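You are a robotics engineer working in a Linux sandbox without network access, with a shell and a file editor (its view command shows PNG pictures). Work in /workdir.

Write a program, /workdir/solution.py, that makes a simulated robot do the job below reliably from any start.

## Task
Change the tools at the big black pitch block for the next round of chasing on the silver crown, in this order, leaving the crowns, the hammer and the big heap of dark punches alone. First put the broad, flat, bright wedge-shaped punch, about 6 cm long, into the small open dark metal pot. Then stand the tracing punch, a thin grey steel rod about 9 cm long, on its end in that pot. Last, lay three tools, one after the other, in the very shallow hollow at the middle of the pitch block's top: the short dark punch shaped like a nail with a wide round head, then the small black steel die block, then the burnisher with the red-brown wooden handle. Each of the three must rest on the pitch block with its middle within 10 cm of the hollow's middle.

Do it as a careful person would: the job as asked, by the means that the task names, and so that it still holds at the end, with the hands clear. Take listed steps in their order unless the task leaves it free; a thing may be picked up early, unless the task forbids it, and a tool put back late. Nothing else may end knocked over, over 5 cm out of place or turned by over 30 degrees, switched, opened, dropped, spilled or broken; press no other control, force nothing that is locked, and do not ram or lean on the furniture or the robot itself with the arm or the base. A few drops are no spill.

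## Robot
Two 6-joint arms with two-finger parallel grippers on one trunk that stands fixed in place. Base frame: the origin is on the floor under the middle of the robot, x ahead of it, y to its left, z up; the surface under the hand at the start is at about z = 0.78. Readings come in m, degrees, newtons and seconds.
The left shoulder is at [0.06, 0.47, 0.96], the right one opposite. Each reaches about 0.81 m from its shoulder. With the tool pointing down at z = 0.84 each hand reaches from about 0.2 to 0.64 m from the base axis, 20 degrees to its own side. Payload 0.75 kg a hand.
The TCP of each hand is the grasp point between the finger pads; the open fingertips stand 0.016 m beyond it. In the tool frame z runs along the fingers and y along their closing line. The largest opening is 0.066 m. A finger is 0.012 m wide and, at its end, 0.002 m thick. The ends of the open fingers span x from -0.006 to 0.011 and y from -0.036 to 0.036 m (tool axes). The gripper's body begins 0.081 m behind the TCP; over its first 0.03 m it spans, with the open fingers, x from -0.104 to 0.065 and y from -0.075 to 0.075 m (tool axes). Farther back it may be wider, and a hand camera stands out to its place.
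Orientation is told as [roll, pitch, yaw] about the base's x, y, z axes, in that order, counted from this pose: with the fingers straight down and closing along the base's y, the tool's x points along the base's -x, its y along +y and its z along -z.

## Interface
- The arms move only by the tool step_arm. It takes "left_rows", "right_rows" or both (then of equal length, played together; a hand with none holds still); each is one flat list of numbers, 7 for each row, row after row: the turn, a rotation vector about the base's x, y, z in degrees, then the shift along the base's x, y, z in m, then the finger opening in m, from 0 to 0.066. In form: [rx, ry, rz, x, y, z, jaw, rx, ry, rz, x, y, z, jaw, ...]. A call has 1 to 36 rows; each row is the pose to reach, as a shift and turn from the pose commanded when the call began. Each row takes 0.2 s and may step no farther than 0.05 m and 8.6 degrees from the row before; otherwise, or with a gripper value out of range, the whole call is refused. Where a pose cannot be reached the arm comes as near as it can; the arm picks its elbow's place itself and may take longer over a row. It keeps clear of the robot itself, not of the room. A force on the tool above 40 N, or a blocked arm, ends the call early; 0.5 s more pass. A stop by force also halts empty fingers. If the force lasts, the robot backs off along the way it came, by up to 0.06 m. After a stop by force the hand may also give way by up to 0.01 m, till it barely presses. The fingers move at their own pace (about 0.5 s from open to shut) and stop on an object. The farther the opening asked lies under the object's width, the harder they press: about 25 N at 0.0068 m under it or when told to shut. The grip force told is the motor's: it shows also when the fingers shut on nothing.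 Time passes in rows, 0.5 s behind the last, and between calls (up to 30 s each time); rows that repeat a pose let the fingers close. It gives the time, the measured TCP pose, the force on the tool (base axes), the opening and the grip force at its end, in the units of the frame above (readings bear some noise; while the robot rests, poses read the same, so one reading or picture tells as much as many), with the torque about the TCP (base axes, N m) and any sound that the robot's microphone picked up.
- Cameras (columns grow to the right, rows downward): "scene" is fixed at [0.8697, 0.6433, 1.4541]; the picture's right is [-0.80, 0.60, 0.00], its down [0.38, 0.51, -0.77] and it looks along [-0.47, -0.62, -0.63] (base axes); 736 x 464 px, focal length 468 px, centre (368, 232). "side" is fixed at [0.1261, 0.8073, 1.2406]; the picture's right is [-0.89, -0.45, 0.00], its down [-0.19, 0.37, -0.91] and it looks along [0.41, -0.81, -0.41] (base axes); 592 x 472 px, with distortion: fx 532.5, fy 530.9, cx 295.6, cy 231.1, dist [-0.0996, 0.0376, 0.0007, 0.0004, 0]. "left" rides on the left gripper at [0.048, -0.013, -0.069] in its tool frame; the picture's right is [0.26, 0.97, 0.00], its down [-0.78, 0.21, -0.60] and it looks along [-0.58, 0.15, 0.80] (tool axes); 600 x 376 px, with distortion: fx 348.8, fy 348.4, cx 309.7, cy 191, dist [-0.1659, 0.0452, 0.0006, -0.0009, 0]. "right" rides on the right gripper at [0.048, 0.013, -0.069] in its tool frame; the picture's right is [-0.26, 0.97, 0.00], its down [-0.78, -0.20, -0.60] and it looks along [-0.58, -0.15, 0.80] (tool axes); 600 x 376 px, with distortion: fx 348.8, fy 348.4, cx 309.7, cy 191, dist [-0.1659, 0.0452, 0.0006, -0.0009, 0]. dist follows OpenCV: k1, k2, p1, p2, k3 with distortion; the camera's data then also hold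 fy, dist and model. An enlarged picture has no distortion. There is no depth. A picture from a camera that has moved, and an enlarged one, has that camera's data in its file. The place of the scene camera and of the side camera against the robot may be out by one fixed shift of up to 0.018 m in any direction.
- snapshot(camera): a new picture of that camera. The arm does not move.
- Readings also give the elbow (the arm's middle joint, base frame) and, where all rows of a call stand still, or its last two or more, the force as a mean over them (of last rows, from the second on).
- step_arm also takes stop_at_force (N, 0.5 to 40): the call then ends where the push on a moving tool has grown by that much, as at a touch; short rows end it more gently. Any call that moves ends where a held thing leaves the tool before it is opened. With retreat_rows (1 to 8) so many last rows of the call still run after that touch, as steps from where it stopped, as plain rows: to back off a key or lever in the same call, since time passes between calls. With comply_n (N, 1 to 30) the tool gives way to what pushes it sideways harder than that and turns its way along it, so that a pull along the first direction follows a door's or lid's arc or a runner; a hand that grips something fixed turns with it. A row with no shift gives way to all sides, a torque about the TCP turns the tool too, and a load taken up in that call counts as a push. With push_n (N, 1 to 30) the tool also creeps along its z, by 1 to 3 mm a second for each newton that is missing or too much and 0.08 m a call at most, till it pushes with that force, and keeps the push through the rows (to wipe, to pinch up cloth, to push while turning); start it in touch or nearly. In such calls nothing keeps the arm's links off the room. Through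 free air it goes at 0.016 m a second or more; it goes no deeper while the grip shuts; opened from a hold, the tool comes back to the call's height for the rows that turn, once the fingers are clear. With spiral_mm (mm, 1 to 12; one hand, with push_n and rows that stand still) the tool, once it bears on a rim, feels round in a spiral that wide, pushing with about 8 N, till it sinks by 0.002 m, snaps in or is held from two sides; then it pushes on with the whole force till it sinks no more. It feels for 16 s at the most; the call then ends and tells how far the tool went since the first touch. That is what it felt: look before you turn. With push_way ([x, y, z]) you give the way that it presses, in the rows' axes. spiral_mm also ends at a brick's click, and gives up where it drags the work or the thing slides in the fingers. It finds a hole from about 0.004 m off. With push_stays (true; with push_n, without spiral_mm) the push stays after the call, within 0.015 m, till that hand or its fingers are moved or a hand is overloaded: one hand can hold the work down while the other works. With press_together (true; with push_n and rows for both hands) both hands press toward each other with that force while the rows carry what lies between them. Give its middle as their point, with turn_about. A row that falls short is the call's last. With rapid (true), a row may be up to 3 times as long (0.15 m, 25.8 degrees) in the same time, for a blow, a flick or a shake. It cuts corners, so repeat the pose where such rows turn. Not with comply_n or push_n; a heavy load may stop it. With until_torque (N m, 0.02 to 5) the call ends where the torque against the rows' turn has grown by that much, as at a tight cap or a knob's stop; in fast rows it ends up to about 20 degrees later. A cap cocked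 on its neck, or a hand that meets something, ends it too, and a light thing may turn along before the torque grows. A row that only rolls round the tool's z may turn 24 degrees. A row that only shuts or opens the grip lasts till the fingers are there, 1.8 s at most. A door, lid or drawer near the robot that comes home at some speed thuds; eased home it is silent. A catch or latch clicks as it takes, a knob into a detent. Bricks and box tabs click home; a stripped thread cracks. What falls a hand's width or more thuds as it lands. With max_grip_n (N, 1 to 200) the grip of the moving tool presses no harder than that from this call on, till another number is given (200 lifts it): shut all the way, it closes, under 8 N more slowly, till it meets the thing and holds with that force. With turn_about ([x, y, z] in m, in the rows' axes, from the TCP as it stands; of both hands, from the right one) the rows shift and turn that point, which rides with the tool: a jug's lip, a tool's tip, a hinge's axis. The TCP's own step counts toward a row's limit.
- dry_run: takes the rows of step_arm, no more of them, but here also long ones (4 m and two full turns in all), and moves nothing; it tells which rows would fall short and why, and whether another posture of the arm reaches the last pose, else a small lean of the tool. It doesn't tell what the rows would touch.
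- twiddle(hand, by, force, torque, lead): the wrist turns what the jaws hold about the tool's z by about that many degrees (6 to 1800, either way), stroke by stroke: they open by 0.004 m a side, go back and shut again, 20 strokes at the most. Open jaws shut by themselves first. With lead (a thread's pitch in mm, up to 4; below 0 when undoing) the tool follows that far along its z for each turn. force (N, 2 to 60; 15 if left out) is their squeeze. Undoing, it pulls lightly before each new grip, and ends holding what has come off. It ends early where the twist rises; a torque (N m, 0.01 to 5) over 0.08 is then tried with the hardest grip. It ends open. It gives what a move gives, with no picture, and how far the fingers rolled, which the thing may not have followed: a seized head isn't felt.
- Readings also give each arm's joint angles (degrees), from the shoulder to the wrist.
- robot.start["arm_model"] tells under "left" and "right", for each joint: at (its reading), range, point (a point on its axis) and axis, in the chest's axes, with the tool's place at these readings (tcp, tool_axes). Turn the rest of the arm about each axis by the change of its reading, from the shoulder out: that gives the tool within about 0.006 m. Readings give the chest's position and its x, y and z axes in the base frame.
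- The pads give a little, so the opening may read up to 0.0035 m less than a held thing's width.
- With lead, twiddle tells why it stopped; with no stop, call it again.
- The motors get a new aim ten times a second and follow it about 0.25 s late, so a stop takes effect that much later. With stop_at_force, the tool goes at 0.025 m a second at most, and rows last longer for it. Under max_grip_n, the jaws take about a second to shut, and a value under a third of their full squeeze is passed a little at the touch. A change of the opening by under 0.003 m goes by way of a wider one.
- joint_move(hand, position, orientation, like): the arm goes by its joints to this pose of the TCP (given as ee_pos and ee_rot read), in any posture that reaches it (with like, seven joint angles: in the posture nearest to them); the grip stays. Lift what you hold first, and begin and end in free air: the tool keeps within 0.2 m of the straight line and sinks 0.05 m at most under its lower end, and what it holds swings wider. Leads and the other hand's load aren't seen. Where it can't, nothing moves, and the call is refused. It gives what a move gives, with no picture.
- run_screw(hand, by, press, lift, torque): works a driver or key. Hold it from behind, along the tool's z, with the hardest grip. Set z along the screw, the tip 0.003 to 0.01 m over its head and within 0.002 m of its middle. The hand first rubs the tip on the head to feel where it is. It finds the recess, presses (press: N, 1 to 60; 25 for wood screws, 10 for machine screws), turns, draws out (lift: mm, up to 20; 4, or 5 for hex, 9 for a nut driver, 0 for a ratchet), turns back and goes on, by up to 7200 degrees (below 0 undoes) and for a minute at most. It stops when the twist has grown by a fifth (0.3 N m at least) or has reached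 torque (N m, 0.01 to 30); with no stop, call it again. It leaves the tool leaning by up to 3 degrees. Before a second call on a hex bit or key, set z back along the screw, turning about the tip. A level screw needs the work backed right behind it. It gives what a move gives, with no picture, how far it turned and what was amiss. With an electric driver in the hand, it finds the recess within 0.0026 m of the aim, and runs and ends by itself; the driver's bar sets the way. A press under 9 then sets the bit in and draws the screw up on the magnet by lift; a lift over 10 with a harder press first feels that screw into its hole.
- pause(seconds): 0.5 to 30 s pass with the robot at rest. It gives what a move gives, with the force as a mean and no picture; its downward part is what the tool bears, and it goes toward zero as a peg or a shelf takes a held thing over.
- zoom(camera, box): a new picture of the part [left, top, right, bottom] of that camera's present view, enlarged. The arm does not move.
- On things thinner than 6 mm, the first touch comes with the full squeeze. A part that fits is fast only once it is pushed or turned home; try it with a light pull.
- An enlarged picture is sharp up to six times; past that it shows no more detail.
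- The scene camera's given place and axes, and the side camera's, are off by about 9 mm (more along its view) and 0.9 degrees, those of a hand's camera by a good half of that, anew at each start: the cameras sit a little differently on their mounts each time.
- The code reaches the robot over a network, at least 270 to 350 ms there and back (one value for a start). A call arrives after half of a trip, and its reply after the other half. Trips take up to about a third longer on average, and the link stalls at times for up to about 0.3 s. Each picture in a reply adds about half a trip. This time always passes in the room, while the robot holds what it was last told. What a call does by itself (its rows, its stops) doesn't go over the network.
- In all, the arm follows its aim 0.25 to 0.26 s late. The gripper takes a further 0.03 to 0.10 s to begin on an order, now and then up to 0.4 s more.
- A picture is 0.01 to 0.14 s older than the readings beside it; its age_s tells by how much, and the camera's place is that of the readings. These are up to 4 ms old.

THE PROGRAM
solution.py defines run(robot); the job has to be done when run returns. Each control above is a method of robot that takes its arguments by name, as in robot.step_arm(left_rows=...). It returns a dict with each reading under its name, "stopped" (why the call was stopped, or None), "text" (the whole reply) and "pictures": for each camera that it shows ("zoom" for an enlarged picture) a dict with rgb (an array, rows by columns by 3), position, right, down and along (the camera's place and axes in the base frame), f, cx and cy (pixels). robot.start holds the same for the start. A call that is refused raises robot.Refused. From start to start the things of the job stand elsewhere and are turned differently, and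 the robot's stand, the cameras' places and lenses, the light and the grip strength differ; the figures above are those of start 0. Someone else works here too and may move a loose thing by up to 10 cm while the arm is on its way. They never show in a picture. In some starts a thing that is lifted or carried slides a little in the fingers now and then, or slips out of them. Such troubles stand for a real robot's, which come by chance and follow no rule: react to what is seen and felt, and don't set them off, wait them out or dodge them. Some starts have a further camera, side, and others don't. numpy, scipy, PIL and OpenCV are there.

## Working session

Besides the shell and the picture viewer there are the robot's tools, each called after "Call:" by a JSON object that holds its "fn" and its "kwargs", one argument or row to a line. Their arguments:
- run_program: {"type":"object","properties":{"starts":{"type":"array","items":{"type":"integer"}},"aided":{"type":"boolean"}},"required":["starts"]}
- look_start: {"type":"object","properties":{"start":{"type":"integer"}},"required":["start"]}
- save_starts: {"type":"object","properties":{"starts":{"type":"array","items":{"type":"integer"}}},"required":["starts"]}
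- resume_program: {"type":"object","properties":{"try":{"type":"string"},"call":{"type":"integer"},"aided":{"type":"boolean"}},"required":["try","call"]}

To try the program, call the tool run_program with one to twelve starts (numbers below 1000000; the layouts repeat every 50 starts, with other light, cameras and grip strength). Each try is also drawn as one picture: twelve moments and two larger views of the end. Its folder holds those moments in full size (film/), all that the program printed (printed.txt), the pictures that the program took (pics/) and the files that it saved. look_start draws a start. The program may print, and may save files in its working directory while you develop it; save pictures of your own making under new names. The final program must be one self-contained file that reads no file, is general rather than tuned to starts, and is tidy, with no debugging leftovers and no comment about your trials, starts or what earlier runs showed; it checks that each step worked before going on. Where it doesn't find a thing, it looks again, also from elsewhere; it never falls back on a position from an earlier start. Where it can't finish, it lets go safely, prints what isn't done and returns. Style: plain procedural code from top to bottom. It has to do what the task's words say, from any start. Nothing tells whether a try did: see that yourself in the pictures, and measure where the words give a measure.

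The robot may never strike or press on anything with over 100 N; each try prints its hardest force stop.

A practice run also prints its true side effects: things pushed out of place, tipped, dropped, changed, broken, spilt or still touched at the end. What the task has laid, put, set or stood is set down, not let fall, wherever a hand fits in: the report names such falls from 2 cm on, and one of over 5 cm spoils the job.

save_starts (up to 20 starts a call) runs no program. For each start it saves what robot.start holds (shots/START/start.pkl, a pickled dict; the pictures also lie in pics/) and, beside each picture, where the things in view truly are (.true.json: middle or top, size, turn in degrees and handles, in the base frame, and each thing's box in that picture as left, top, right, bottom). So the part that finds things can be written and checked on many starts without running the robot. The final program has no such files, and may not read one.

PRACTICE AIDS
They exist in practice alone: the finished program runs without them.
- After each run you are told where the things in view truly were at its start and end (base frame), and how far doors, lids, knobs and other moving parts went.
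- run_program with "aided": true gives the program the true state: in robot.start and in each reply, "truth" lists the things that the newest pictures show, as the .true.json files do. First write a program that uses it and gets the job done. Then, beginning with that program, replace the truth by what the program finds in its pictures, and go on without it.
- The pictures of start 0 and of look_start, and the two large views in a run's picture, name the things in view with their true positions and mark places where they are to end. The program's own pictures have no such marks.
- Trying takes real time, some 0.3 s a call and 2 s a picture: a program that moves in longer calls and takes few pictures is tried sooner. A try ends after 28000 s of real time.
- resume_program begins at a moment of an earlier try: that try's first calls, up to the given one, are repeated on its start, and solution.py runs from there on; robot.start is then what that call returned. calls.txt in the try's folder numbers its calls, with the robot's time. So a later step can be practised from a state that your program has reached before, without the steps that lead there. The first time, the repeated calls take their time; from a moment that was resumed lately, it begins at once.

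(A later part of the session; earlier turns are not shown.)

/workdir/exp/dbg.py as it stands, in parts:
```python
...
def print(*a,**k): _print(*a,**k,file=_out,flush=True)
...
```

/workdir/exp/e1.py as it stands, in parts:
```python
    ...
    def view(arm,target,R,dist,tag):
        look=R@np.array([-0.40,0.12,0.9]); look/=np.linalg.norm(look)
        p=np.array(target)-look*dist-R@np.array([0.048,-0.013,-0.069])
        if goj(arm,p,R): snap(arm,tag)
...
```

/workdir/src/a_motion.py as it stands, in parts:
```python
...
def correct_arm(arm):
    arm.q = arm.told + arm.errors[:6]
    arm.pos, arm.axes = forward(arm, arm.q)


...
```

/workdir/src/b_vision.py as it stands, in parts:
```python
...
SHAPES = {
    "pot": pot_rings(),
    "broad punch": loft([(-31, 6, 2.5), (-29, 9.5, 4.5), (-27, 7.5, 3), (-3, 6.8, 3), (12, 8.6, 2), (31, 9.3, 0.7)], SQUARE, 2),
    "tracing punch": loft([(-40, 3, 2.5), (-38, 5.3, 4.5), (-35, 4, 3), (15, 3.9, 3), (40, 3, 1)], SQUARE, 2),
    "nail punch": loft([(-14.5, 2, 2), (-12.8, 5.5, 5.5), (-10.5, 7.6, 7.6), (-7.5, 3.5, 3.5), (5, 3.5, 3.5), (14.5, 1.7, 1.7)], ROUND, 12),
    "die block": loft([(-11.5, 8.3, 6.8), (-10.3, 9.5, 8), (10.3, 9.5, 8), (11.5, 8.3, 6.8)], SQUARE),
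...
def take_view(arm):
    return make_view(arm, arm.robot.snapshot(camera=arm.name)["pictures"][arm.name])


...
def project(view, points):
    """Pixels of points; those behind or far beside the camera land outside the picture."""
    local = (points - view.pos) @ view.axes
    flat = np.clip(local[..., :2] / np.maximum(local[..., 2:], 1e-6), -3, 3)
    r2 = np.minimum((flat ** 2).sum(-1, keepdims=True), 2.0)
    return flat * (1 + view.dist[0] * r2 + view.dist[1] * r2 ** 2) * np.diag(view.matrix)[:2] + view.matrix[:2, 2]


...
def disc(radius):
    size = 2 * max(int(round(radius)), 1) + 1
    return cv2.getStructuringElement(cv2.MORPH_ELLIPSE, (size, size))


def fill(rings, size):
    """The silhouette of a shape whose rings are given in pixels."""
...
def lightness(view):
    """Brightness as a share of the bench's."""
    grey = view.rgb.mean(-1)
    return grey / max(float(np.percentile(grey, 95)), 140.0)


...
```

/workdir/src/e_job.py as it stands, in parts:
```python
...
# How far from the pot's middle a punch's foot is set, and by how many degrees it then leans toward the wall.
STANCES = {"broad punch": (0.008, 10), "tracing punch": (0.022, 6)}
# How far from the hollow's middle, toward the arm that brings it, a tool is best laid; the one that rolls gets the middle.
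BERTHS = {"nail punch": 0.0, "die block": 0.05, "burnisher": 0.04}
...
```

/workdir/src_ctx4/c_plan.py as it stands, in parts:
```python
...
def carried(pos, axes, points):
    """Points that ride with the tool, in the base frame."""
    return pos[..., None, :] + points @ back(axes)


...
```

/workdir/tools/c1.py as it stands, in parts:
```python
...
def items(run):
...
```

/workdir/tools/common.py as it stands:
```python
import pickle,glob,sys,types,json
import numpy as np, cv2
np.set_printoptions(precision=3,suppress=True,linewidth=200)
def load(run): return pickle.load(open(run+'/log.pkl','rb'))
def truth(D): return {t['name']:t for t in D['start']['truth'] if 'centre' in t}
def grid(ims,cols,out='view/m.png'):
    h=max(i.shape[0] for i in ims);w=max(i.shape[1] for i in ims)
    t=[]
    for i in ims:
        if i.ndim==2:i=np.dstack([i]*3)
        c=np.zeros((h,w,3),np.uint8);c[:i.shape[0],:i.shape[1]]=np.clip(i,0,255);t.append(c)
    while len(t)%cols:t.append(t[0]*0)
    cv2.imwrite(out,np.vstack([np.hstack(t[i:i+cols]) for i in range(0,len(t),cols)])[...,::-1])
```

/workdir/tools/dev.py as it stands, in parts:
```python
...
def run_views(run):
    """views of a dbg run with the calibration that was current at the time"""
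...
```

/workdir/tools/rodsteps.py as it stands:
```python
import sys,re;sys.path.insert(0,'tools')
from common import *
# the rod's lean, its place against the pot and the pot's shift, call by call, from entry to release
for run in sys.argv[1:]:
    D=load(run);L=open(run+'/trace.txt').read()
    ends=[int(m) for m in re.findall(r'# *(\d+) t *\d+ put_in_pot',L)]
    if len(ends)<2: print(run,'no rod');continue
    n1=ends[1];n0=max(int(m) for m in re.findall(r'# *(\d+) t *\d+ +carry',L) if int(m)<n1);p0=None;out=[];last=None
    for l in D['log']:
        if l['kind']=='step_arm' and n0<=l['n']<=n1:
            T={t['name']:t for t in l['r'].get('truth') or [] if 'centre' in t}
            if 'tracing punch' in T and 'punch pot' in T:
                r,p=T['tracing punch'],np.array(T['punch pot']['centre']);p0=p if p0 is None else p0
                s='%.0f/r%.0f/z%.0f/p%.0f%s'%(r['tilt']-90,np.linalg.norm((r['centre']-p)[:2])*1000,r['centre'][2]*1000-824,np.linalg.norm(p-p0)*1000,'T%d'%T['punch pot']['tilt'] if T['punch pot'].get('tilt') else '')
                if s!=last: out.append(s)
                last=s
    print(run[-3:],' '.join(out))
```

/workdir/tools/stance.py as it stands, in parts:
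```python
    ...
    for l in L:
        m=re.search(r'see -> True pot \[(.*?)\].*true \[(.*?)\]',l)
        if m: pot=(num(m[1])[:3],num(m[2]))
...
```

Call:
{"fn": "run_program", "kwargs": {
  "starts": [166],
  "aided": true
}}

```text
start 166: the program ran to its end; ended at 227 s after 109 calls; force stops 0; side effects: none; picture: runs/026_start166/film.png
truly, at the start (base frame, m): broad punch middle [0.48, 0.03, 0.854], turned -90.0 degrees; punch pot middle [0.63, 0.388, 0.807], turned 39.0 degrees; tracing punch middle [0.44, -0.09, 0.854], turned -90.0 degrees; punch pot top [0.63, 0.388, 0.784], turned 39.0 degrees; doming punch middle [0.533, 0.298, 0.785], turned 5.0 degrees; pitch block hollow top [0.555, -0.028, 0.842], turned 90.0 degrees; steel die block middle [0.407, 0.373, 0.788], turned 59.0 degrees; burnisher middle [0.559, -0.412, 0.788], turned 95.0 degrees; pitch block middle [0.518, -0.027, 0.819], turned 90.0 degrees; silver offcut middle [0.544, 0.005, 0.843], turned 90.0 degrees; scale tare button middle [0.594, 0.485, 0.799], slid to -0.0 (shut 0.0, open 0.002); far left upper drawer middle [0.477, 0.345, 0.637], slid to 0.0 (shut 0.0, open 0.34)
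truly, at the end (base frame, m): broad punch middle [0.645, 0.392, 0.814], turned -162.0 degrees; punch pot middle [0.627, 0.386, 0.807], turned 38.0 degrees; tracing punch middle [0.603, 0.38, 0.824], turned 8.0 degrees; punch pot top [0.627, 0.386, 0.784], turned 38.0 degrees; doming punch middle [0.533, 0.298, 0.785], turned 5.0 degrees; pitch block hollow top [0.555, -0.028, 0.842], turned 90.0 degrees; steel die block middle [0.407, 0.373, 0.788], turned 59.0 degrees; burnisher middle [0.559, -0.412, 0.788], turned 95.0 degrees; scale tare button middle [0.594, 0.485, 0.799], slid to -0.0 (shut 0.0, open 0.002); scale middle [0.68, 0.54, 0.789], turned -90.0 degrees; pitch block middle [0.518, -0.027, 0.819], turned 90.0 degrees; finished hollow crown middle [0.88, 0.31, 0.841], turned -90.0 degrees
truly, parts that move: scale tare button slides from 0 (shut) to 2 (open) mm: -0 at the start, -0 to -0 on the way, -0 at the end; far left upper drawer slides from 0 (shut) to 340 (open) mm: 0 at the start, 0 to 0 on the way, 0 at the end
CRASH KeyError: 'nail punch'
```

```bash
cd /workdir && python tools/rodsteps.py runs/026_*; grep -h "tracing\|held \[" runs/026_start166/trace.txt | cut -c1-220 | tail -9; grep "true" runs/026_start166/trace.txt | head -7 | cut -c1-200; grep errors runs/026_start166/trace.txt; grep -n "final\|held" runs/026_start166/trace.txt | head -0
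```

```text
166 7/r18/z65/p0 8/r27/z20/p1 7/r26/z12/p3 8/r26/z10/p3 8/r25/z8/p4 8/r25/z5/p4 7/r25/z1/p4 7/r25/z0/p4 8/r24/z0/p4 8/r23/z0/p4 9/r24/z-1/p4 10/r25/z0/p4
# 77 t  174 see -> True tracing punch [439.5 -94.5 855.7 -90.3] sc 0.78 0.77 0.79 | true [440. -90. 854.] y-90 t2 #77 (cpu 0.6)
# 77 t  174 plan_pick -> obj tracing punch left cost 1.8 tilt 42 head -90 y.z 0.00 x.z -0.67 (cpu 0.2)
# 79 t  180  lies_still -> True tracing punch [439.5 -94.5 855.7 -90.3] sc 0.78 0.77 0.79 | true [440. -90. 854.] y-90 t2 #79 (cpu 0.3)
   INHAND tracing punch #89 [-6.7 -0.6 33.5] believed [-11.1  -0.   32.9] w 6.2 
# 89 t  196 grasp -> True tracing punch w 6.2 held [438.6 -92.9 893.3] y-90 t1 | true [438. -90. 890.] y-91 t5 #89 (cpu 0.4)
   INHAND tracing punch #90 [-11.9  -0.9  34.7] believed [-11.1  -0.   32.9] w 6.2 SLID
# 90 t  201  carry -> True aim [527.  351.8 944.7] miss [ 0.5 -1.4  0.1] w 6.2 held [545.4 356.8 915.7] y17 t86 | true [546. 358. 914.] y21 t98 #90 (cpu 0.0)
# 92 t  205  carry -> True aim [596.6 373.3 921.3] miss [-1.  -0.3 -1.4] w 6.2 held [613.3 379.4 890.6] y18 t86 | true [613. 381. 889.] y22 t97 #92 (cpu 0.0)
#103 t  218  feel_down -> True aim [587.2 369.9 853.3] miss [-0.6  0.4  0.8] tilt 52 head 20 y.z 0.00 x.z 0.79 held [604.4 377.  825. ] y28 t86 | true [604. 378. 823.] y23 t99 #103 (cpu 0.0)
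      burnisher [ 559.8 -413.4  787.2   96.2] sc 0.90 0.89 0.88 | true [ 559. -412.  788.] y95 t3 #42
      pot [628.7 384.1 835.3  96.3] sc 0.79 0.70 0.69 | true [630. 388. 807.] y39 t0 #42
      nail punch [530.8 294.2 785.2   4.8] sc 0.86 0.86 0.85 | true [533. 298. 785.] y5 t12 #42
      die block [406.7 368.8 787.7  57.2] sc 0.83 0.80 0.76 | true [407. 373. 788.] y59 t0 #42
      broad punch [478.7  26.9 857.7 -89.1] sc 0.85 0.80 0.74 | true [480.  30. 854.] y-90 t2 #42
      tracing punch [438.2 -94.1 855.6 -89.3] sc 0.78 0.78 0.77 | true [440. -90. 854.] y-90 t2 #42
# 44 t  121 see -> True broad punch [478.8  25.6 857.1 -90.6] sc 0.80 0.74 0.85 | true [480.  30. 854.] y-90 t2 #44 (cpu 0.7)
      block [553.8 -34.7   0.   -0.4] specks 15 errors [ 1.4  0.3 -0.  -4.2  0.3  0.7  0.2  0.1  0.1  0.2 -0.1 -0.2] [ 1.9 -0.1 -0.1 -5.7 -0.5  1.5  0.3  0.5  0.1  0.3 -0.1 -0. ] (cpu 57.7)
```

```bash
cd /workdir && python - <<'EOF'
import sys;sys.path.insert(0,'tools')
from dev import *
ims=[]
for run,ns in(('025_start166',(92,107)),('026_start166',(91,107))):
    V,_,D=run_views(run);print(sorted(V)[-8:])
    for n in ns:
        n=min(V,key=lambda k:abs(k-n));im=cv2.resize(V[n].rgb[0:230,220:400],None,fx=2.5,fy=2.5,interpolation=cv2.INTER_CUBIC);ims.append(255*(np.clip(im,0,255)/255)**.7)
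    for l in D['log']:
        if l['kind']=='step_arm' and 89<=l['n']<=106: r=l['r'];print(l['n'],np.array(r['left_ee_pos'])*1000,r['left_ee_rot'],r['left_ft_force'],r['left_grip_width'],r['left_finger_force'])
grid(ims,4)
EOF
```

```text
[142, 144, 172, 175, 177, 202, 204, 207]
89 [433.9 -64.7 862.9] [2.8, -39.0, -93.8] [-4.6, 5.8, 1.9] 0.0065 32.8
90 [433.9 -63.8 899.5] [3.1, -38.3, -94.6] [-1.6, 1.9, -9.8] 0.0065 33.2
91 [531.8 338.1 947.9] [-2.6, 54.0, -165.6] [-0.3, -1.4, 4.8] 0.0065 33.4
93 [599.3 358.1 923.4] [-3.4, 53.4, -166.3] [-14.8, 3.5, 2.0] 0.0065 33.1
94 [589.9 354.9 878.6] [-2.7, 53.3, -166.0] [3.3, -0.8, 5.5] 0.0065 33.2
95 [589.2 355.5 870.2] [-3.7, 53.0, -166.6] [-2.3, 3.7, 5.1] 0.0065 32.6
96 [589.4 355.1 867.5] [-3.7, 53.0, -166.7] [-1.8, 2.2, 5.1] 0.0065 33.5
97 [589.5 354.8 865.7] [-3.5, 53.1, -166.5] [1.1, 1.2, 4.8] 0.0065 32.5
98 [589.1 354.8 861.9] [-3.8, 53.0, -166.8] [-2.7, 2.2, 4.8] 0.0065 32.7
99 [589.2 354.8 860. ] [-3.7, 53.0, -166.6] [-1.1, 1.4, 4.5] 0.0065 33.2
100 [590.2 354.4 859.6] [-3.4, 53.4, -166.5] [-1.4, 0.9, 8.0] 0.0065 33.2
101 [590.9 353.8 859.6] [-3.4, 53.6, -166.6] [-4.9, 3.2, 9.1] 0.0065 33.1
102 [591.2 353.8 859.3] [-3.3, 54.0, -166.5] [-2.9, 2.1, 10.8] 0.0065 33.2
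103 [590.2 353.9 859.5] [-4.1, 53.4, -167.3] [1.2, 1.5, 1.7] 0.0065 32.5
104 [588.5 354.2 857.7] [-3.8, 53.0, -166.8] [4.5, -2.4, 0.3] 0.0242 0.0
105 [552.1 341.6 901.4] [-3.7, 53.1, -166.7] [14.1, -5.0, -7.7] 0.0242 0.0
106 [531.4 338.4 950.3] [-3.1, 53.8, -166.0] [14.1, -5.8, -6.0] 0.0656 0.1
[46, 60, 75, 77, 79, 91, 107, 109]
89 [431.2 -65.4 900.8] [3.3, -38.5, -94.5] [6.2, -7.5, -7.2] 0.0062 33.1
90 [531.  337.  950.1] [-3.0, 54.3, -166.1] [0.4, -2.8, 4.9] 0.0062 33.2
92 [598.9 358.9 923.9] [-3.7, 53.4, -166.6] [-14.3, 5.2, 1.9] 0.0062 32.7
93 [589.2 353.4 878.4] [-2.6, 53.6, -166.4] [1.1, 0.9, 3.7] 0.0062 33.1
94 [588.3 354.1 870. ] [-3.4, 53.3, -166.9] [1.1, 0.4, 4.7] 0.0062 32.7
95 [588.6 353.9 868. ] [-3.4, 53.4, -167.0] [1.7, 1.4, 5.1] 0.0062 32.9
96 [589.  354.  866.3] [-3.4, 53.4, -167.0] [-0.3, 1.0, 5.8] 0.0062 33.3
97 [588.9 354.  863.4] [-3.5, 53.4, -167.0] [-0.9, 0.2, 4.7] 0.0062 33.1
98 [588.6 354.1 859.5] [-3.8, 53.2, -167.3] [-4.7, 2.3, 5.2] 0.0062 33.4
99 [588.7 354.1 857.6] [-3.6, 53.3, -167.1] [-2.1, 2.0, 5.4] 0.0062 32.9
100 [589.5 353.8 857.5] [-3.6, 53.5, -167.3] [-5.8, 3.5, 7.9] 0.0062 32.6
101 [590.2 353.7 857.2] [-3.4, 53.8, -167.2] [-5.6, 2.6, 10.0] 0.0062 33.1
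102 [590.5 353.3 857.1] [-3.6, 54.0, -167.4] [-10.5, 5.3, 10.4] 0.0062 32.8
103 [589.7 353.6 857.1] [-4.2, 53.6, -167.8] [4.0, -1.0, 1.1] 0.0061 32.7
104 [588.7 353.2 855.8] [-3.8, 53.1, -167.3] [0.8, -2.6, 1.4] 0.0244 0.0
105 [551.3 342.  899.4] [-3.8, 53.3, -166.9] [9.4, -4.2, -7.0] 0.0244 0.1
106 [530.  338.8 950.9] [-3.1, 53.9, -166.1] [13.0, -6.7, -3.8] 0.0657 0.0
```

View /workdir/view/m.png

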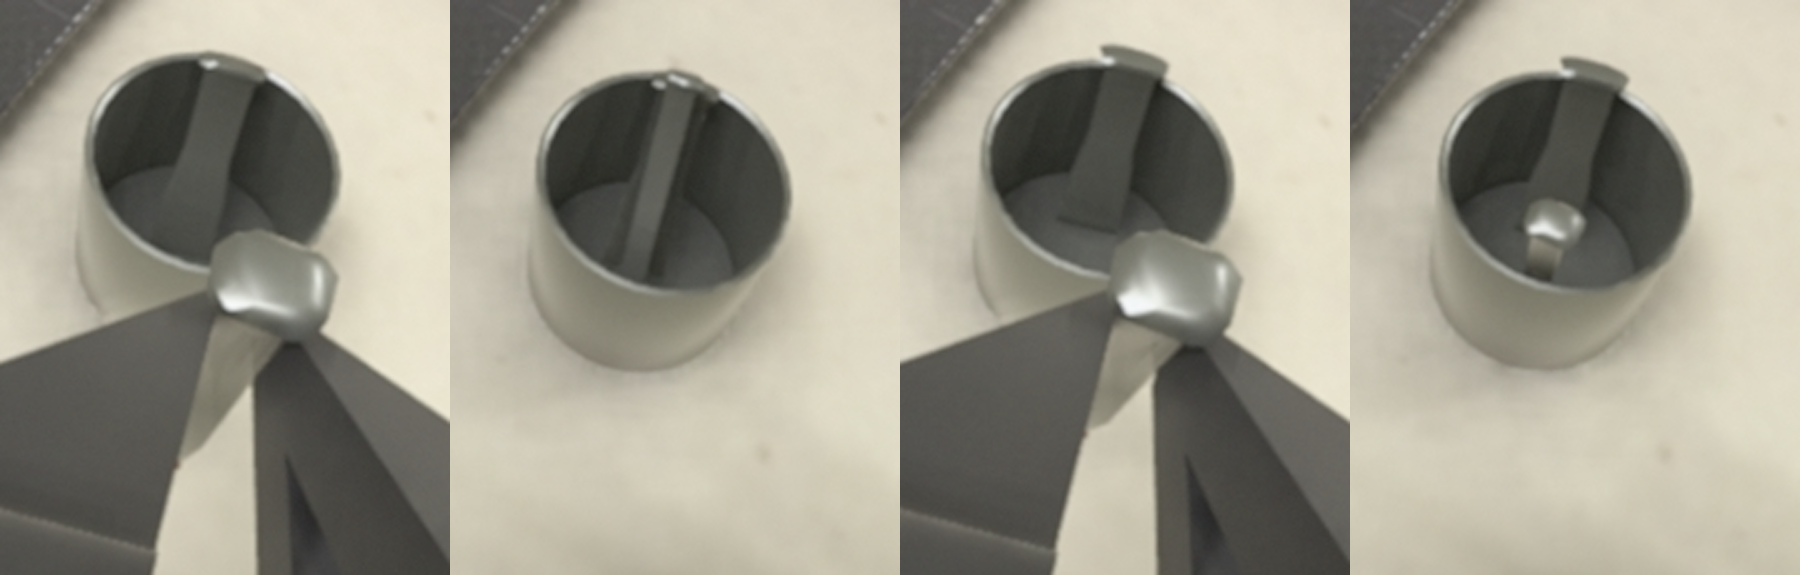

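```bash
cd /workdir && sed -i 's/"tracing punch": (0.022, 6)/"tracing punch": (0.0202, 8)/' src/e_job.py && cat exp/dbg.py > exp/two.py && cat >> exp/two.py <<'EOF'
STEPS={k:v for k,v in list(STEPS.items())[:2]};BERTHS={}
_fd=feel_down
def feel_down(arm,*a):
    if arm.held: take_view(arm)
    r=_fd(arm,*a)
    if arm.held: take_view(arm)
    return r
EOF
tools/build.sh two
```

```text
1241 solution.py
```

Call:
{"fn": "run_program", "kwargs": {
  "starts": [200,203,204,205,208,216],
  "aided": true
}}

```text
start 200: the program ran to its end; ended at 233 s after 115 calls; force stops 0; side effects: none; picture: runs/027_start200/film.png
truly, at the start (base frame, m): broad punch middle [0.48, 0.08, 0.854], turned -90.0 degrees; punch pot middle [0.586, 0.401, 0.807], turned 0.0 degrees; tracing punch middle [0.44, -0.04, 0.854], turned -90.0 degrees; punch pot top [0.586, 0.401, 0.784], turned 0.0 degrees; doming punch middle [0.51, 0.427, 0.785], turned 22.0 degrees; pitch block hollow top [0.555, 0.022, 0.842], turned 90.0 degrees; steel die block middle [0.343, 0.358, 0.788], turned -91.0 degrees; burnisher middle [0.491, -0.498, 0.788], turned -105.0 degrees; pitch block middle [0.518, 0.023, 0.819], turned 90.0 degrees; silver offcut middle [0.544, 0.055, 0.843], turned 90.0 degrees
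truly, at the end (base frame, m): broad punch middle [0.591, 0.395, 0.812], turned 137.0 degrees; punch pot middle [0.58, 0.404, 0.807], turned -4.0 degrees; tracing punch middle [0.564, 0.423, 0.824], turned -58.0 degrees; punch pot top [0.58, 0.404, 0.784], turned -4.0 degrees; doming punch middle [0.51, 0.427, 0.785], turned 22.0 degrees; pitch block hollow top [0.555, 0.022, 0.842], turned 90.0 degrees; steel die block middle [0.343, 0.358, 0.788], turned -91.0 degrees; burnisher middle [0.491, -0.498, 0.788], turned -105.0 degrees; scale tare button middle [0.594, 0.535, 0.799], slid to -0.0 (shut 0.0, open 0.002)
truly, parts that move: scale tare button slides from 0 (shut) to 2 (open) mm: -0 at the start, -0 to -0 on the way, -0 at the end; far left upper drawer slides from 0 (shut) to 340 (open) mm: 0 at the start, 0 to 0 on the way, 0 at the end; middle left upper drawer slides from 0 (shut) to 340 (open) mm: 0 at the start, 0 to 0 on the way, 0 at the end

start 203: the program ran to its end; ended at 237 s after 115 calls; force stops 0; side effects: none; picture: runs/027_start203/film.png
truly, at the start (base frame, m): broad punch middle [0.48, 0.03, 0.854], turned -90.0 degrees; punch pot middle [0.684, 0.313, 0.807], turned -24.0 degrees; tracing punch middle [0.44, -0.09, 0.854], turned -90.0 degrees; punch pot top [0.684, 0.313, 0.784], turned -24.0 degrees; doming punch middle [0.54, 0.295, 0.785], turned 1.0 degrees; pitch block hollow top [0.555, -0.028, 0.842], turned 90.0 degrees; steel die block middle [0.393, 0.368, 0.788], turned 154.0 degrees; burnisher middle [0.668, -0.369, 0.788], turned -19.0 degrees; pitch block middle [0.518, -0.027, 0.819], turned 90.0 degrees; silver offcut middle [0.544, 0.005, 0.843], turned 90.0 degrees; scale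 tare button middle [0.594, 0.485, 0.799], slid to -0.0 (shut 0.0, open 0.002); middle left upper drawer middle [0.477, -0.225, 0.637], slid to 0.0 (shut 0.0, open 0.34)
truly, at the end (base frame, m): broad punch middle [0.695, 0.305, 0.813], turned 138.0 degrees; punch pot middle [0.682, 0.316, 0.807], turned -24.0 degrees; tracing punch middle [0.666, 0.334, 0.824], turned -47.0 degrees; punch pot top [0.682, 0.316, 0.784], turned -24.0 degrees; doming punch middle [0.54, 0.295, 0.785], turned 1.0 degrees; pitch block hollow top [0.555, -0.028, 0.842], turned 90.0 degrees; steel die block middle [0.393, 0.368, 0.788], turned 154.0 degrees; burnisher middle [0.668, -0.369, 0.788], turned -19.0 degrees; scale tare button middle [0.594, 0.485, 0.799], slid to -0.0 (shut 0.0, open 0.002); scale middle [0.68, 0.54, 0.789], turned -90.0 degrees
truly, parts that move: scale tare button slides from 0 (shut) to 2 (open) mm: -0 at the start, -0 to -0 on the way, -0 at the end; middle left upper drawer slides from 0 (shut) to 340 (open) mm: 0 at the start, 0 to 0 on the way, 0 at the end

start 204: the program ran to its end; ended at 238 s after 111 calls; force stops 0; side effects: none; picture: runs/027_start204/film.png
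truly, at the start (base frame, m): broad punch middle [0.48, 0.03, 0.854], turned -90.0 degrees; punch pot middle [0.701, 0.291, 0.807], turned 27.0 degrees; tracing punch middle [0.44, -0.09, 0.854], turned -90.0 degrees; punch pot top [0.701, 0.291, 0.784], turned 27.0 degrees; doming punch middle [0.506, 0.283, 0.785], turned -100.0 degrees; pitch block hollow top [0.555, -0.028, 0.842], turned 90.0 degrees; steel die block middle [0.364, 0.267, 0.788], turned 19.0 degrees; burnisher middle [0.498, -0.54, 0.788], turned -142.0 degrees; pitch block middle [0.518, -0.027, 0.819], turned 90.0 degrees; silver offcut middle [0.544, 0.005, 0.843], turned 90.0 degrees
truly, at the end (base frame, m): broad punch middle [0.711, 0.283, 0.813], turned 140.0 degrees; punch pot middle [0.698, 0.293, 0.807], turned 26.0 degrees; tracing punch middle [0.682, 0.311, 0.824], turned -38.0 degrees; punch pot top [0.698, 0.293, 0.784], turned 26.0 degrees; doming punch middle [0.506, 0.283, 0.785], turned -100.0 degrees; pitch block hollow top [0.555, -0.028, 0.842], turned 90.0 degrees; steel die block middle [0.364, 0.267, 0.788], turned 19.0 degrees; burnisher middle [0.498, -0.54, 0.788], turned -142.0 degrees; scale tare button middle [0.594, 0.485, 0.799], slid to -0.0 (shut 0.0, open 0.002); scale middle [0.68, 0.54, 0.789], turned -90.0 degrees
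truly, parts that move: scale tare button slides from 0 (shut) to 2 (open) mm: -0 at the start, -0 to -0 on the way, -0 at the end; far left upper drawer slides from 0 (shut) to 340 (open) mm: 0 at the start, 0 to 0 on the way, 0 at the end; middle left upper drawer slides from 0 (shut) to 340 (open) mm: 0 at the start, 0 to 0 on the way, 0 at the end

start 205: the program ran to its end; ended at 237 s after 114 calls; force stops 0; side effects: none; picture: runs/027_start205/film.png
truly, at the start (base frame, m): broad punch middle [0.43, 0.08, 0.854], turned -90.0 degrees; punch pot middle [0.565, 0.444, 0.807], turned -139.0 degrees; tracing punch middle [0.39, -0.04, 0.854], turned -90.0 degrees; punch pot top [0.565, 0.444, 0.784], turned -139.0 degrees; doming punch middle [0.495, 0.351, 0.785], turned 133.0 degrees; pitch block hollow top [0.505, 0.022, 0.842], turned 90.0 degrees; steel die block middle [0.306, 0.397, 0.788], turned -13.0 degrees; burnisher middle [0.474, -0.504, 0.788], turned -149.0 degrees; pitch block middle [0.468, 0.023, 0.819], turned 90.0 degrees; silver offcut middle [0.494, 0.055, 0.843], turned 90.0 degrees; scale tare button middle [0.544, 0.535, 0.799], slid to -0.0 (shut 0.0, open 0.002); scale middle [0.63, 0.59, 0.789], turned -90.0 degrees
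truly, at the end (base frame, m): broad punch middle [0.577, 0.428, 0.814], turned 123.0 degrees; punch pot middle [0.565, 0.444, 0.807], turned -138.0 degrees; tracing punch middle [0.562, 0.467, 0.824], turned -107.0 degrees; punch pot top [0.565, 0.444, 0.784], turned -138.0 degrees; doming punch middle [0.495, 0.351, 0.785], turned 133.0 degrees; pitch block hollow top [0.505, 0.022, 0.842], turned 90.0 degrees; steel die block middle [0.306, 0.397, 0.788], turned -13.0 degrees; burnisher middle [0.474, -0.504, 0.788], turned -149.0 degrees; scale tare button middle [0.544, 0.535, 0.799], slid to -0.0 (shut 0.0, open 0.002); scale middle [0.63, 0.59, 0.789], turned -90.0 degrees
truly, parts that move: scale tare button slides from 0 (shut) to 2 (open) mm: -0 at the start, -0 to -0 on the way, -0 at the end

start 208: the program ran to its end; ended at 235 s after 113 calls; force stops 0; side effects: none; picture: runs/027_start208/film.png
truly, at the start (base frame, m): broad punch middle [0.48, 0.08, 0.854], turned -90.0 degrees; punch pot middle [0.534, 0.354, 0.807], turned -63.0 degrees; tracing punch middle [0.44, -0.04, 0.854], turned -90.0 degrees; punch pot top [0.534, 0.354, 0.784], turned -63.0 degrees; doming punch middle [0.457, 0.31, 0.785], turned -42.0 degrees; pitch block hollow top [0.555, 0.022, 0.842], turned 90.0 degrees; steel die block middle [0.422, 0.351, 0.788], turned -87.0 degrees; burnisher middle [0.529, -0.339, 0.788], turned 59.0 degrees; pitch block middle [0.518, 0.023, 0.819], turned 90.0 degrees; far left upper drawer middle [0.477, 0.395, 0.637], slid to 0.0 (shut 0.0, open 0.34)
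truly, at the end (base frame, m): broad punch middle [0.539, 0.342, 0.812], turned 110.0 degrees; punch pot middle [0.534, 0.355, 0.807], turned -63.0 degrees; tracing punch middle [0.526, 0.378, 0.824], turned -71.0 degrees; punch pot top [0.534, 0.355, 0.784], turned -63.0 degrees; doming punch middle [0.457, 0.31, 0.785], turned -42.0 degrees; pitch block hollow top [0.555, 0.022, 0.842], turned 90.0 degrees; steel die block middle [0.422, 0.351, 0.788], turned -87.0 degrees; burnisher middle [0.529, -0.339, 0.788], turned 59.0 degrees; far left upper drawer middle [0.477, 0.395, 0.637], slid to 0.0 (shut 0.0, open 0.34)
truly, parts that move: far left upper drawer slides from 0 (shut) to 340 (open) mm: 0 at the start, 0 to 0 on the way, 0 at the end; middle left upper drawer slides from 0 (shut) to 340 (open) mm: 0 at the start, 0 to 0 on the way, 0 at the end; scale tare button slides from 0 (shut) to 2 (open) mm: -0 at the start, -0 to -0 on the way, -0 at the end

start 216: the program ran to its end; ended at 237 s after 112 calls; force stops 0; side effects: none; picture: runs/027_start216/film.png
truly, at the start (base frame, m): broad punch middle [0.48, 0.03, 0.854], turned -90.0 degrees; punch pot middle [0.63, 0.388, 0.807], turned 39.0 degrees; tracing punch middle [0.44, -0.09, 0.854], turned -90.0 degrees; punch pot top [0.63, 0.388, 0.784], turned 39.0 degrees; doming punch middle [0.533, 0.298, 0.785], turned 5.0 degrees; pitch block hollow top [0.555, -0.028, 0.842], turned 90.0 degrees; steel die block middle [0.407, 0.373, 0.788], turned 59.0 degrees; burnisher middle [0.559, -0.412, 0.788], turned 95.0 degrees; pitch block middle [0.518, -0.027, 0.819], turned 90.0 degrees; scale tare button middle [0.594, 0.485, 0.799], slid to -0.0 (shut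 0.0, open 0.002)
truly, at the end (base frame, m): broad punch middle [0.644, 0.38, 0.814], turned 131.0 degrees; punch pot middle [0.629, 0.39, 0.807], turned 40.0 degrees; tracing punch middle [0.617, 0.411, 0.824], turned -48.0 degrees; punch pot top [0.629, 0.39, 0.784], turned 40.0 degrees; doming punch middle [0.533, 0.298, 0.785], turned 5.0 degrees; pitch block hollow top [0.555, -0.028, 0.842], turned 90.0 degrees; steel die block middle [0.407, 0.373, 0.788], turned 59.0 degrees; burnisher middle [0.559, -0.412, 0.788], turned 95.0 degrees; scale tare button middle [0.594, 0.485, 0.799], slid to -0.0 (shut 0.0, open 0.002); scale middle [0.68, 0.54, 0.789], turned -90.0 degrees
truly, parts that move: scale tare button slides from 0 (shut) to 2 (open) mm: -0 at the start, -0 to -0 on the way, -0 at the end; far left upper drawer slides from 0 (shut) to 340 (open) mm: 0 at the start, 0 to 0 on the way, 0 at the end
```

```bash
cd /workdir && python tools/rodsteps.py runs/027_*; for r in runs/027_*; do echo -n "${r: -3} "; grep -h "grasp -> True tracing" $r/trace.txt | sed 's/.*tracing punch //; s/#.*//' | tr '\n' ' '; grep -h "INHAND tracing" $r/trace.txt | head -1 | sed 's/.*punch #[0-9]* //' | tr '\n' ' '; grep -h "head_shows" $r/trace.txt | awk '{print $(NF-2)}' | tr '\n' ' '; echo; done; python - <<'EOF'
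import sys;sys.path.insert(0,'tools')
from dev import *
ims=[]
for run in ('027_start200','027_start205'):
    V,_,D=run_views(run)
    ns=[n for n in sorted(V) if V[n].arm.held];print(ns)
    for n in ns:
        v=V[n];c=np.r_[v.truth['punch pot']['centre'][:2],.835] if 'punch pot' in v.truth else None
        im=np.ascontiguousarray(np.clip(v.rgb,0,255).astype(np.uint8))
        ims.append(im)
grid(ims,3)
EOF
```

```text
200 7/r19/z64/p0 6/r27/z20/p4 6/r26/z12/p6 6/r26/z9/p6 6/r26/z7/p6 6/r26/z4/p6 6/r25/z1/p7 7/r25/z0/p7 7/r23/z0/p7 9/r25/z0/p7
203 6/r17/z63/p0 6/r26/z19/p1 6/r26/z11/p1 6/r26/z9/p1 6/r25/z8/p2 6/r25/z3/p3 6/r25/z0/p4 6/r24/z0/p4 6/r23/z0/p4 7/r23/z0/p4 8/r24/z0/p4
204 8/r16/z61/p0 8/r27/z16/p0 8/r25/z8/p2 8/r26/z4/p3 8/r25/z2/p3 8/r25/z0/p4 8/r23/z0/p4 9/r24/z-1/p4 10/r24/z0/p4
205 -9/r12/z59/p0 -9/r25/z14/p0 -9/r25/z8/p0 -9/r24/z6/p0 -9/r24/z3/p0 -9/r24/z1/p0 -9/r24/z0/p0 -8/r24/z0/p0 -9/r23/z0/p0 -9/r23/z-1/p0 -9/r24/z-1/p0 -11/r23/z0/p0
208 7/r17/z61/p0 7/r26/z16/p0 7/r25/z7/p1 7/r25/z4/p1 7/r25/z2/p1 7/r25/z1/p1 7/r25/z0/p1 8/r24/z0/p1 9/r24/z0/p1
216 8/r19/z62/p0 8/r27/z18/p1 7/r25/z8/p2 7/r26/z7/p2 8/r25/z6/p2 8/r25/z2/p2 8/r25/z1/p2 8/r25/z0/p2 8/r24/z0/p2 9/r24/z0/p2
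200 w 6.9 held [440.8 -38.1 891.5] y-91 t1 | true [439. -41. 891.] y-91 t4  [-12.5  -1.8  35.5] believed [-10.7  -0.   33.2] w 6.9  True True 
203 w 6.5 held [440.5 -85.8 891.7] y-90 t2 | true [444. -89. 891.] y-89 t3  [-11.9   3.6  33.9] believed [-9.9 -0.  31.2] w 6.5  True True 
204 w 8.0 held [444.4 -84.4 892.6] y-90 t1 | true [443. -88. 892.] y-92 t3  [-13.9  -1.4  35.8] believed [-11.7  -0.   33. ] w 8.0  True True 
205 w 7.4 held [390.9 -40.9 892.8] y-90 t1 | true [391. -40. 891.] y-91 t3  [-9.6  0.1 33.1] believed [-11.4   0.   32.3] w 7.4  True False True 
208 w 7.6 held [439.2 -37.1 890. ] y-89 t1 | true [438. -39. 889.] y-90 t2  [-11.9  -1.2  34.1] believed [-11.1  -0.   32.1] w 7.6  True True 
216 w 7.3 held [443.6 -90.8 892.1] y-90 t1 | true [444. -89. 891.] y-91 t3  [-8.1  0.4 32.3] believed [-10.2   0.   32.7] w 7.3  True True 
[60, 62, 75, 97, 99, 110]
[60, 62, 72, 94, 96, 107]
```

View /workdir/view/m.png

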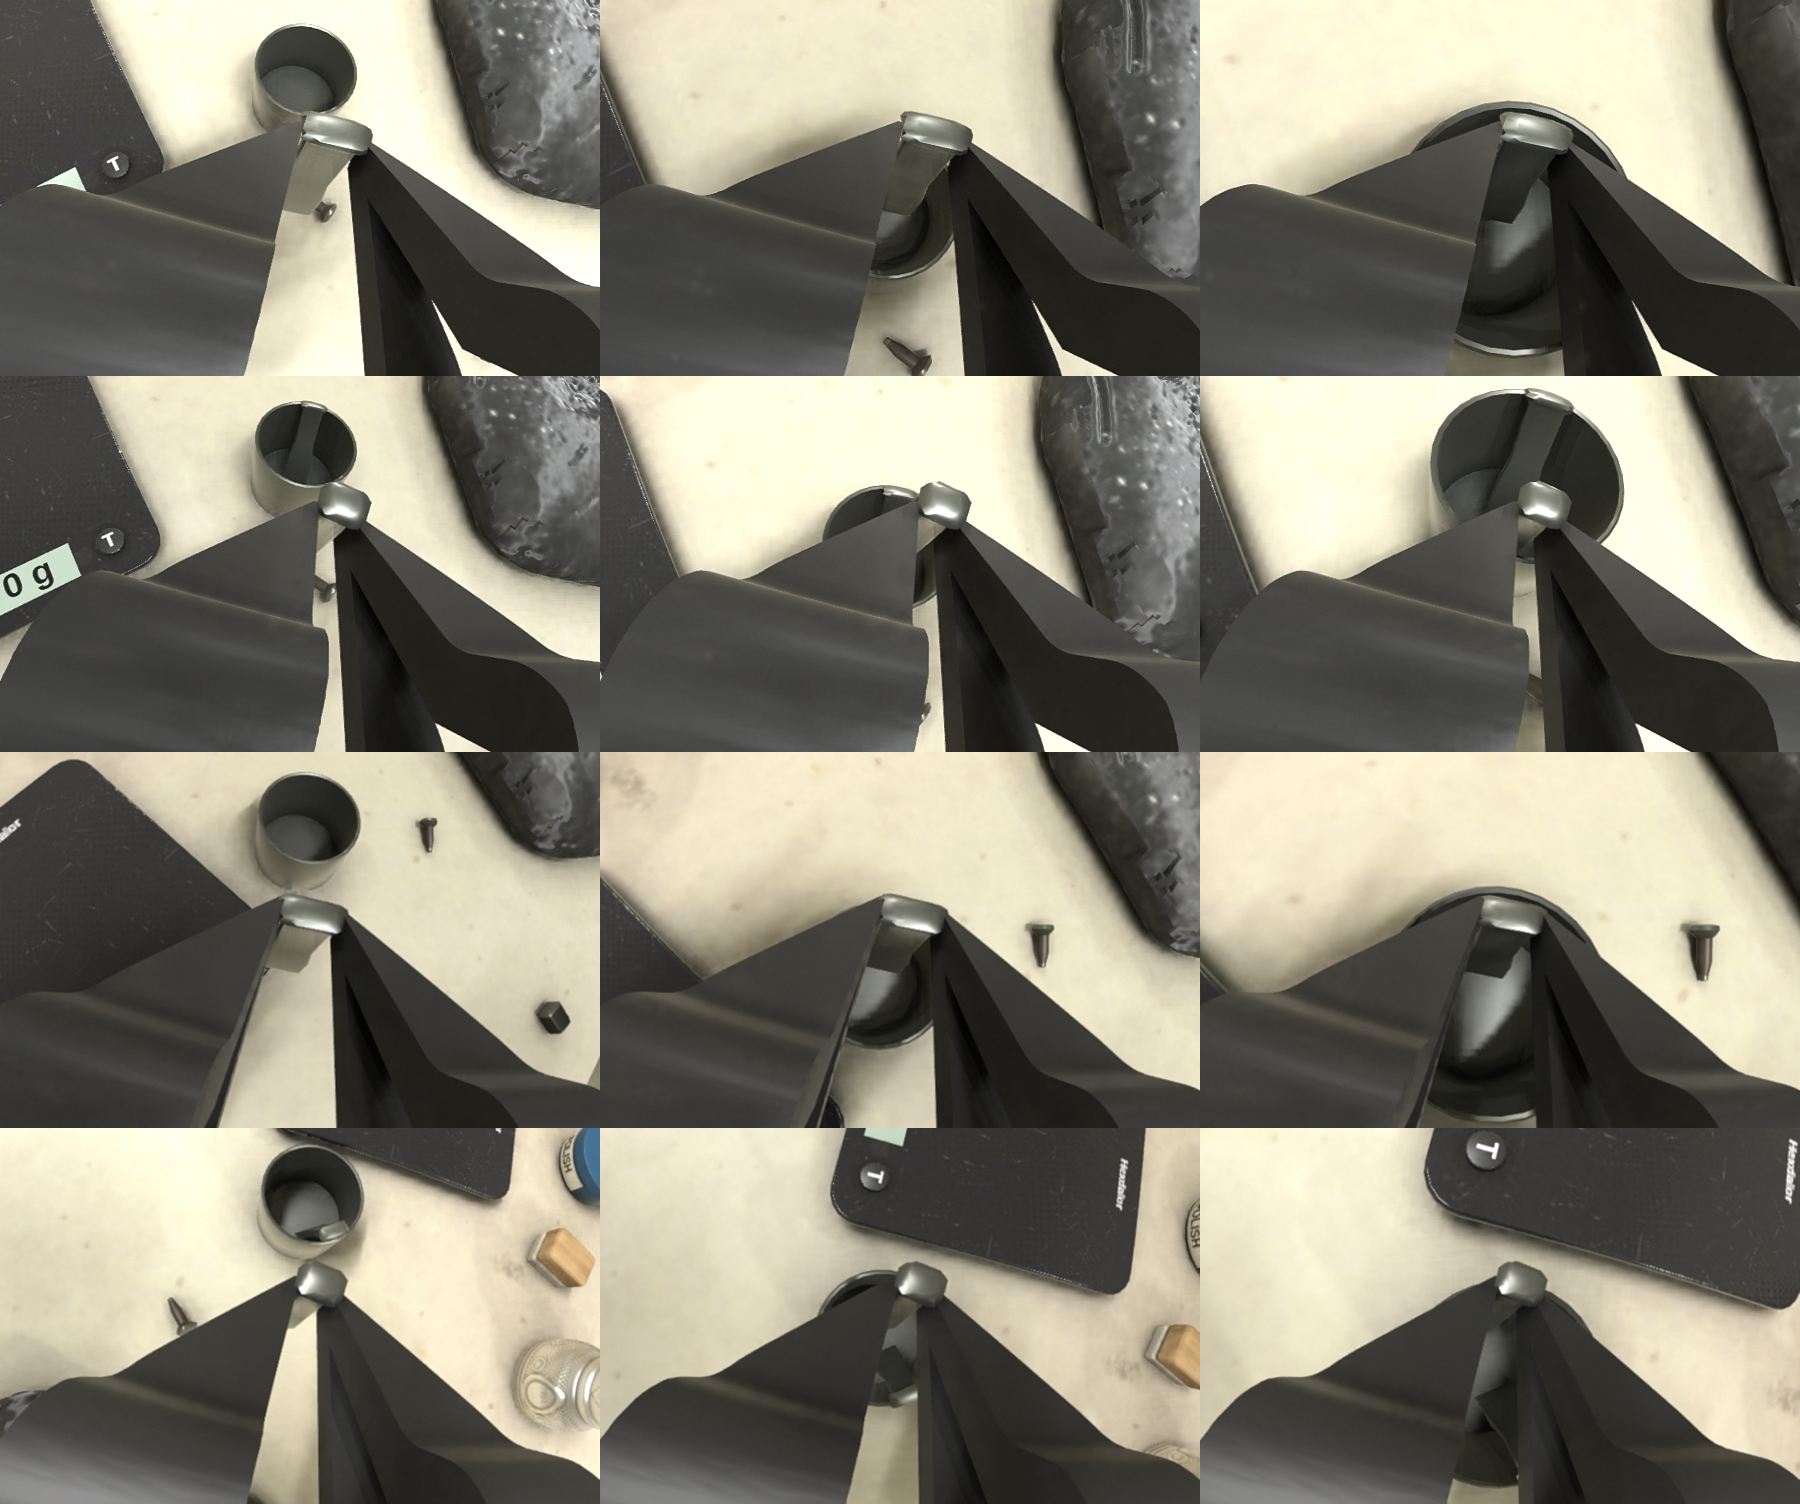

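```bash
cd /workdir && cat >> src/d_scene.py <<'EOF'


def misses_pot(job, view):
    """Whether the bright bench shows beside the held punch, where the pot's dark mouth should be."""
    arm, size = view.arm, view.clear.shape
    mouth = fill(project(view, job.things["pot"].pose[:3] + 0.7 * SHAPES["pot"][[0, 0]]), size)
    punch = fill(project(view, carried(arm.pos, arm.axes, arm.held.pos + SHAPES[arm.held.name] @ arm.held.axes.T)), size)
    return np.sum((mouth > cv2.dilate(punch, disc(15))) & (lightness(view) > 0.65)) > 400
EOF
python - <<'EOF'
import sys;sys.path.insert(0,'tools')
from dev import *
import inspect
src=open('src/d_scene.py').read();src=src[src.index('def misses_pot'):].replace(' > 400','');exec(src)
for run in sorted(glob.glob('runs/027_*')):
    V,_,D=run_views(run[5:]);ns=[n for n in sorted(V) if V[n].arm.held];out=[]
    for a,b in ((ns[0],ns[2]),(ns[3],ns[5])):
        v=V[b];v.arm.told=v.told;correct_arm(v.arm)
        L=[l for l in open(run+'/trace.txt') if 'see -> True pot' in l and int(l[1:4])==a][0]
        pot=np.array(list(map(float,L.split('[')[1].split(']')[0].split())))/[1000,1000,1000,1]
        job=SimpleNamespace(things={'pot':SimpleNamespace(pose=pot)})
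        pos=misses_pot(job,v);v.rgb=V[a].rgb;v.rgb[:110]=np.median(V[a].rgb[V[a].rgb.mean(-1)>150],0)*.85;out.append((int(pos),int(misses_pot(job,v))))
    print(run,out)
EOF
```

```text
runs/027_start200 [(0, 8037), (7, 8492)]
runs/027_start203 [(0, 6583), (0, 7212)]
runs/027_start204 [(0, 5232), (0, 7234)]
runs/027_start205 [(505, 7841), (0, 5476)]
runs/027_start208 [(791, 7174), (0, 7590)]
runs/027_start216 [(0, 6041), (0, 6046)]
```

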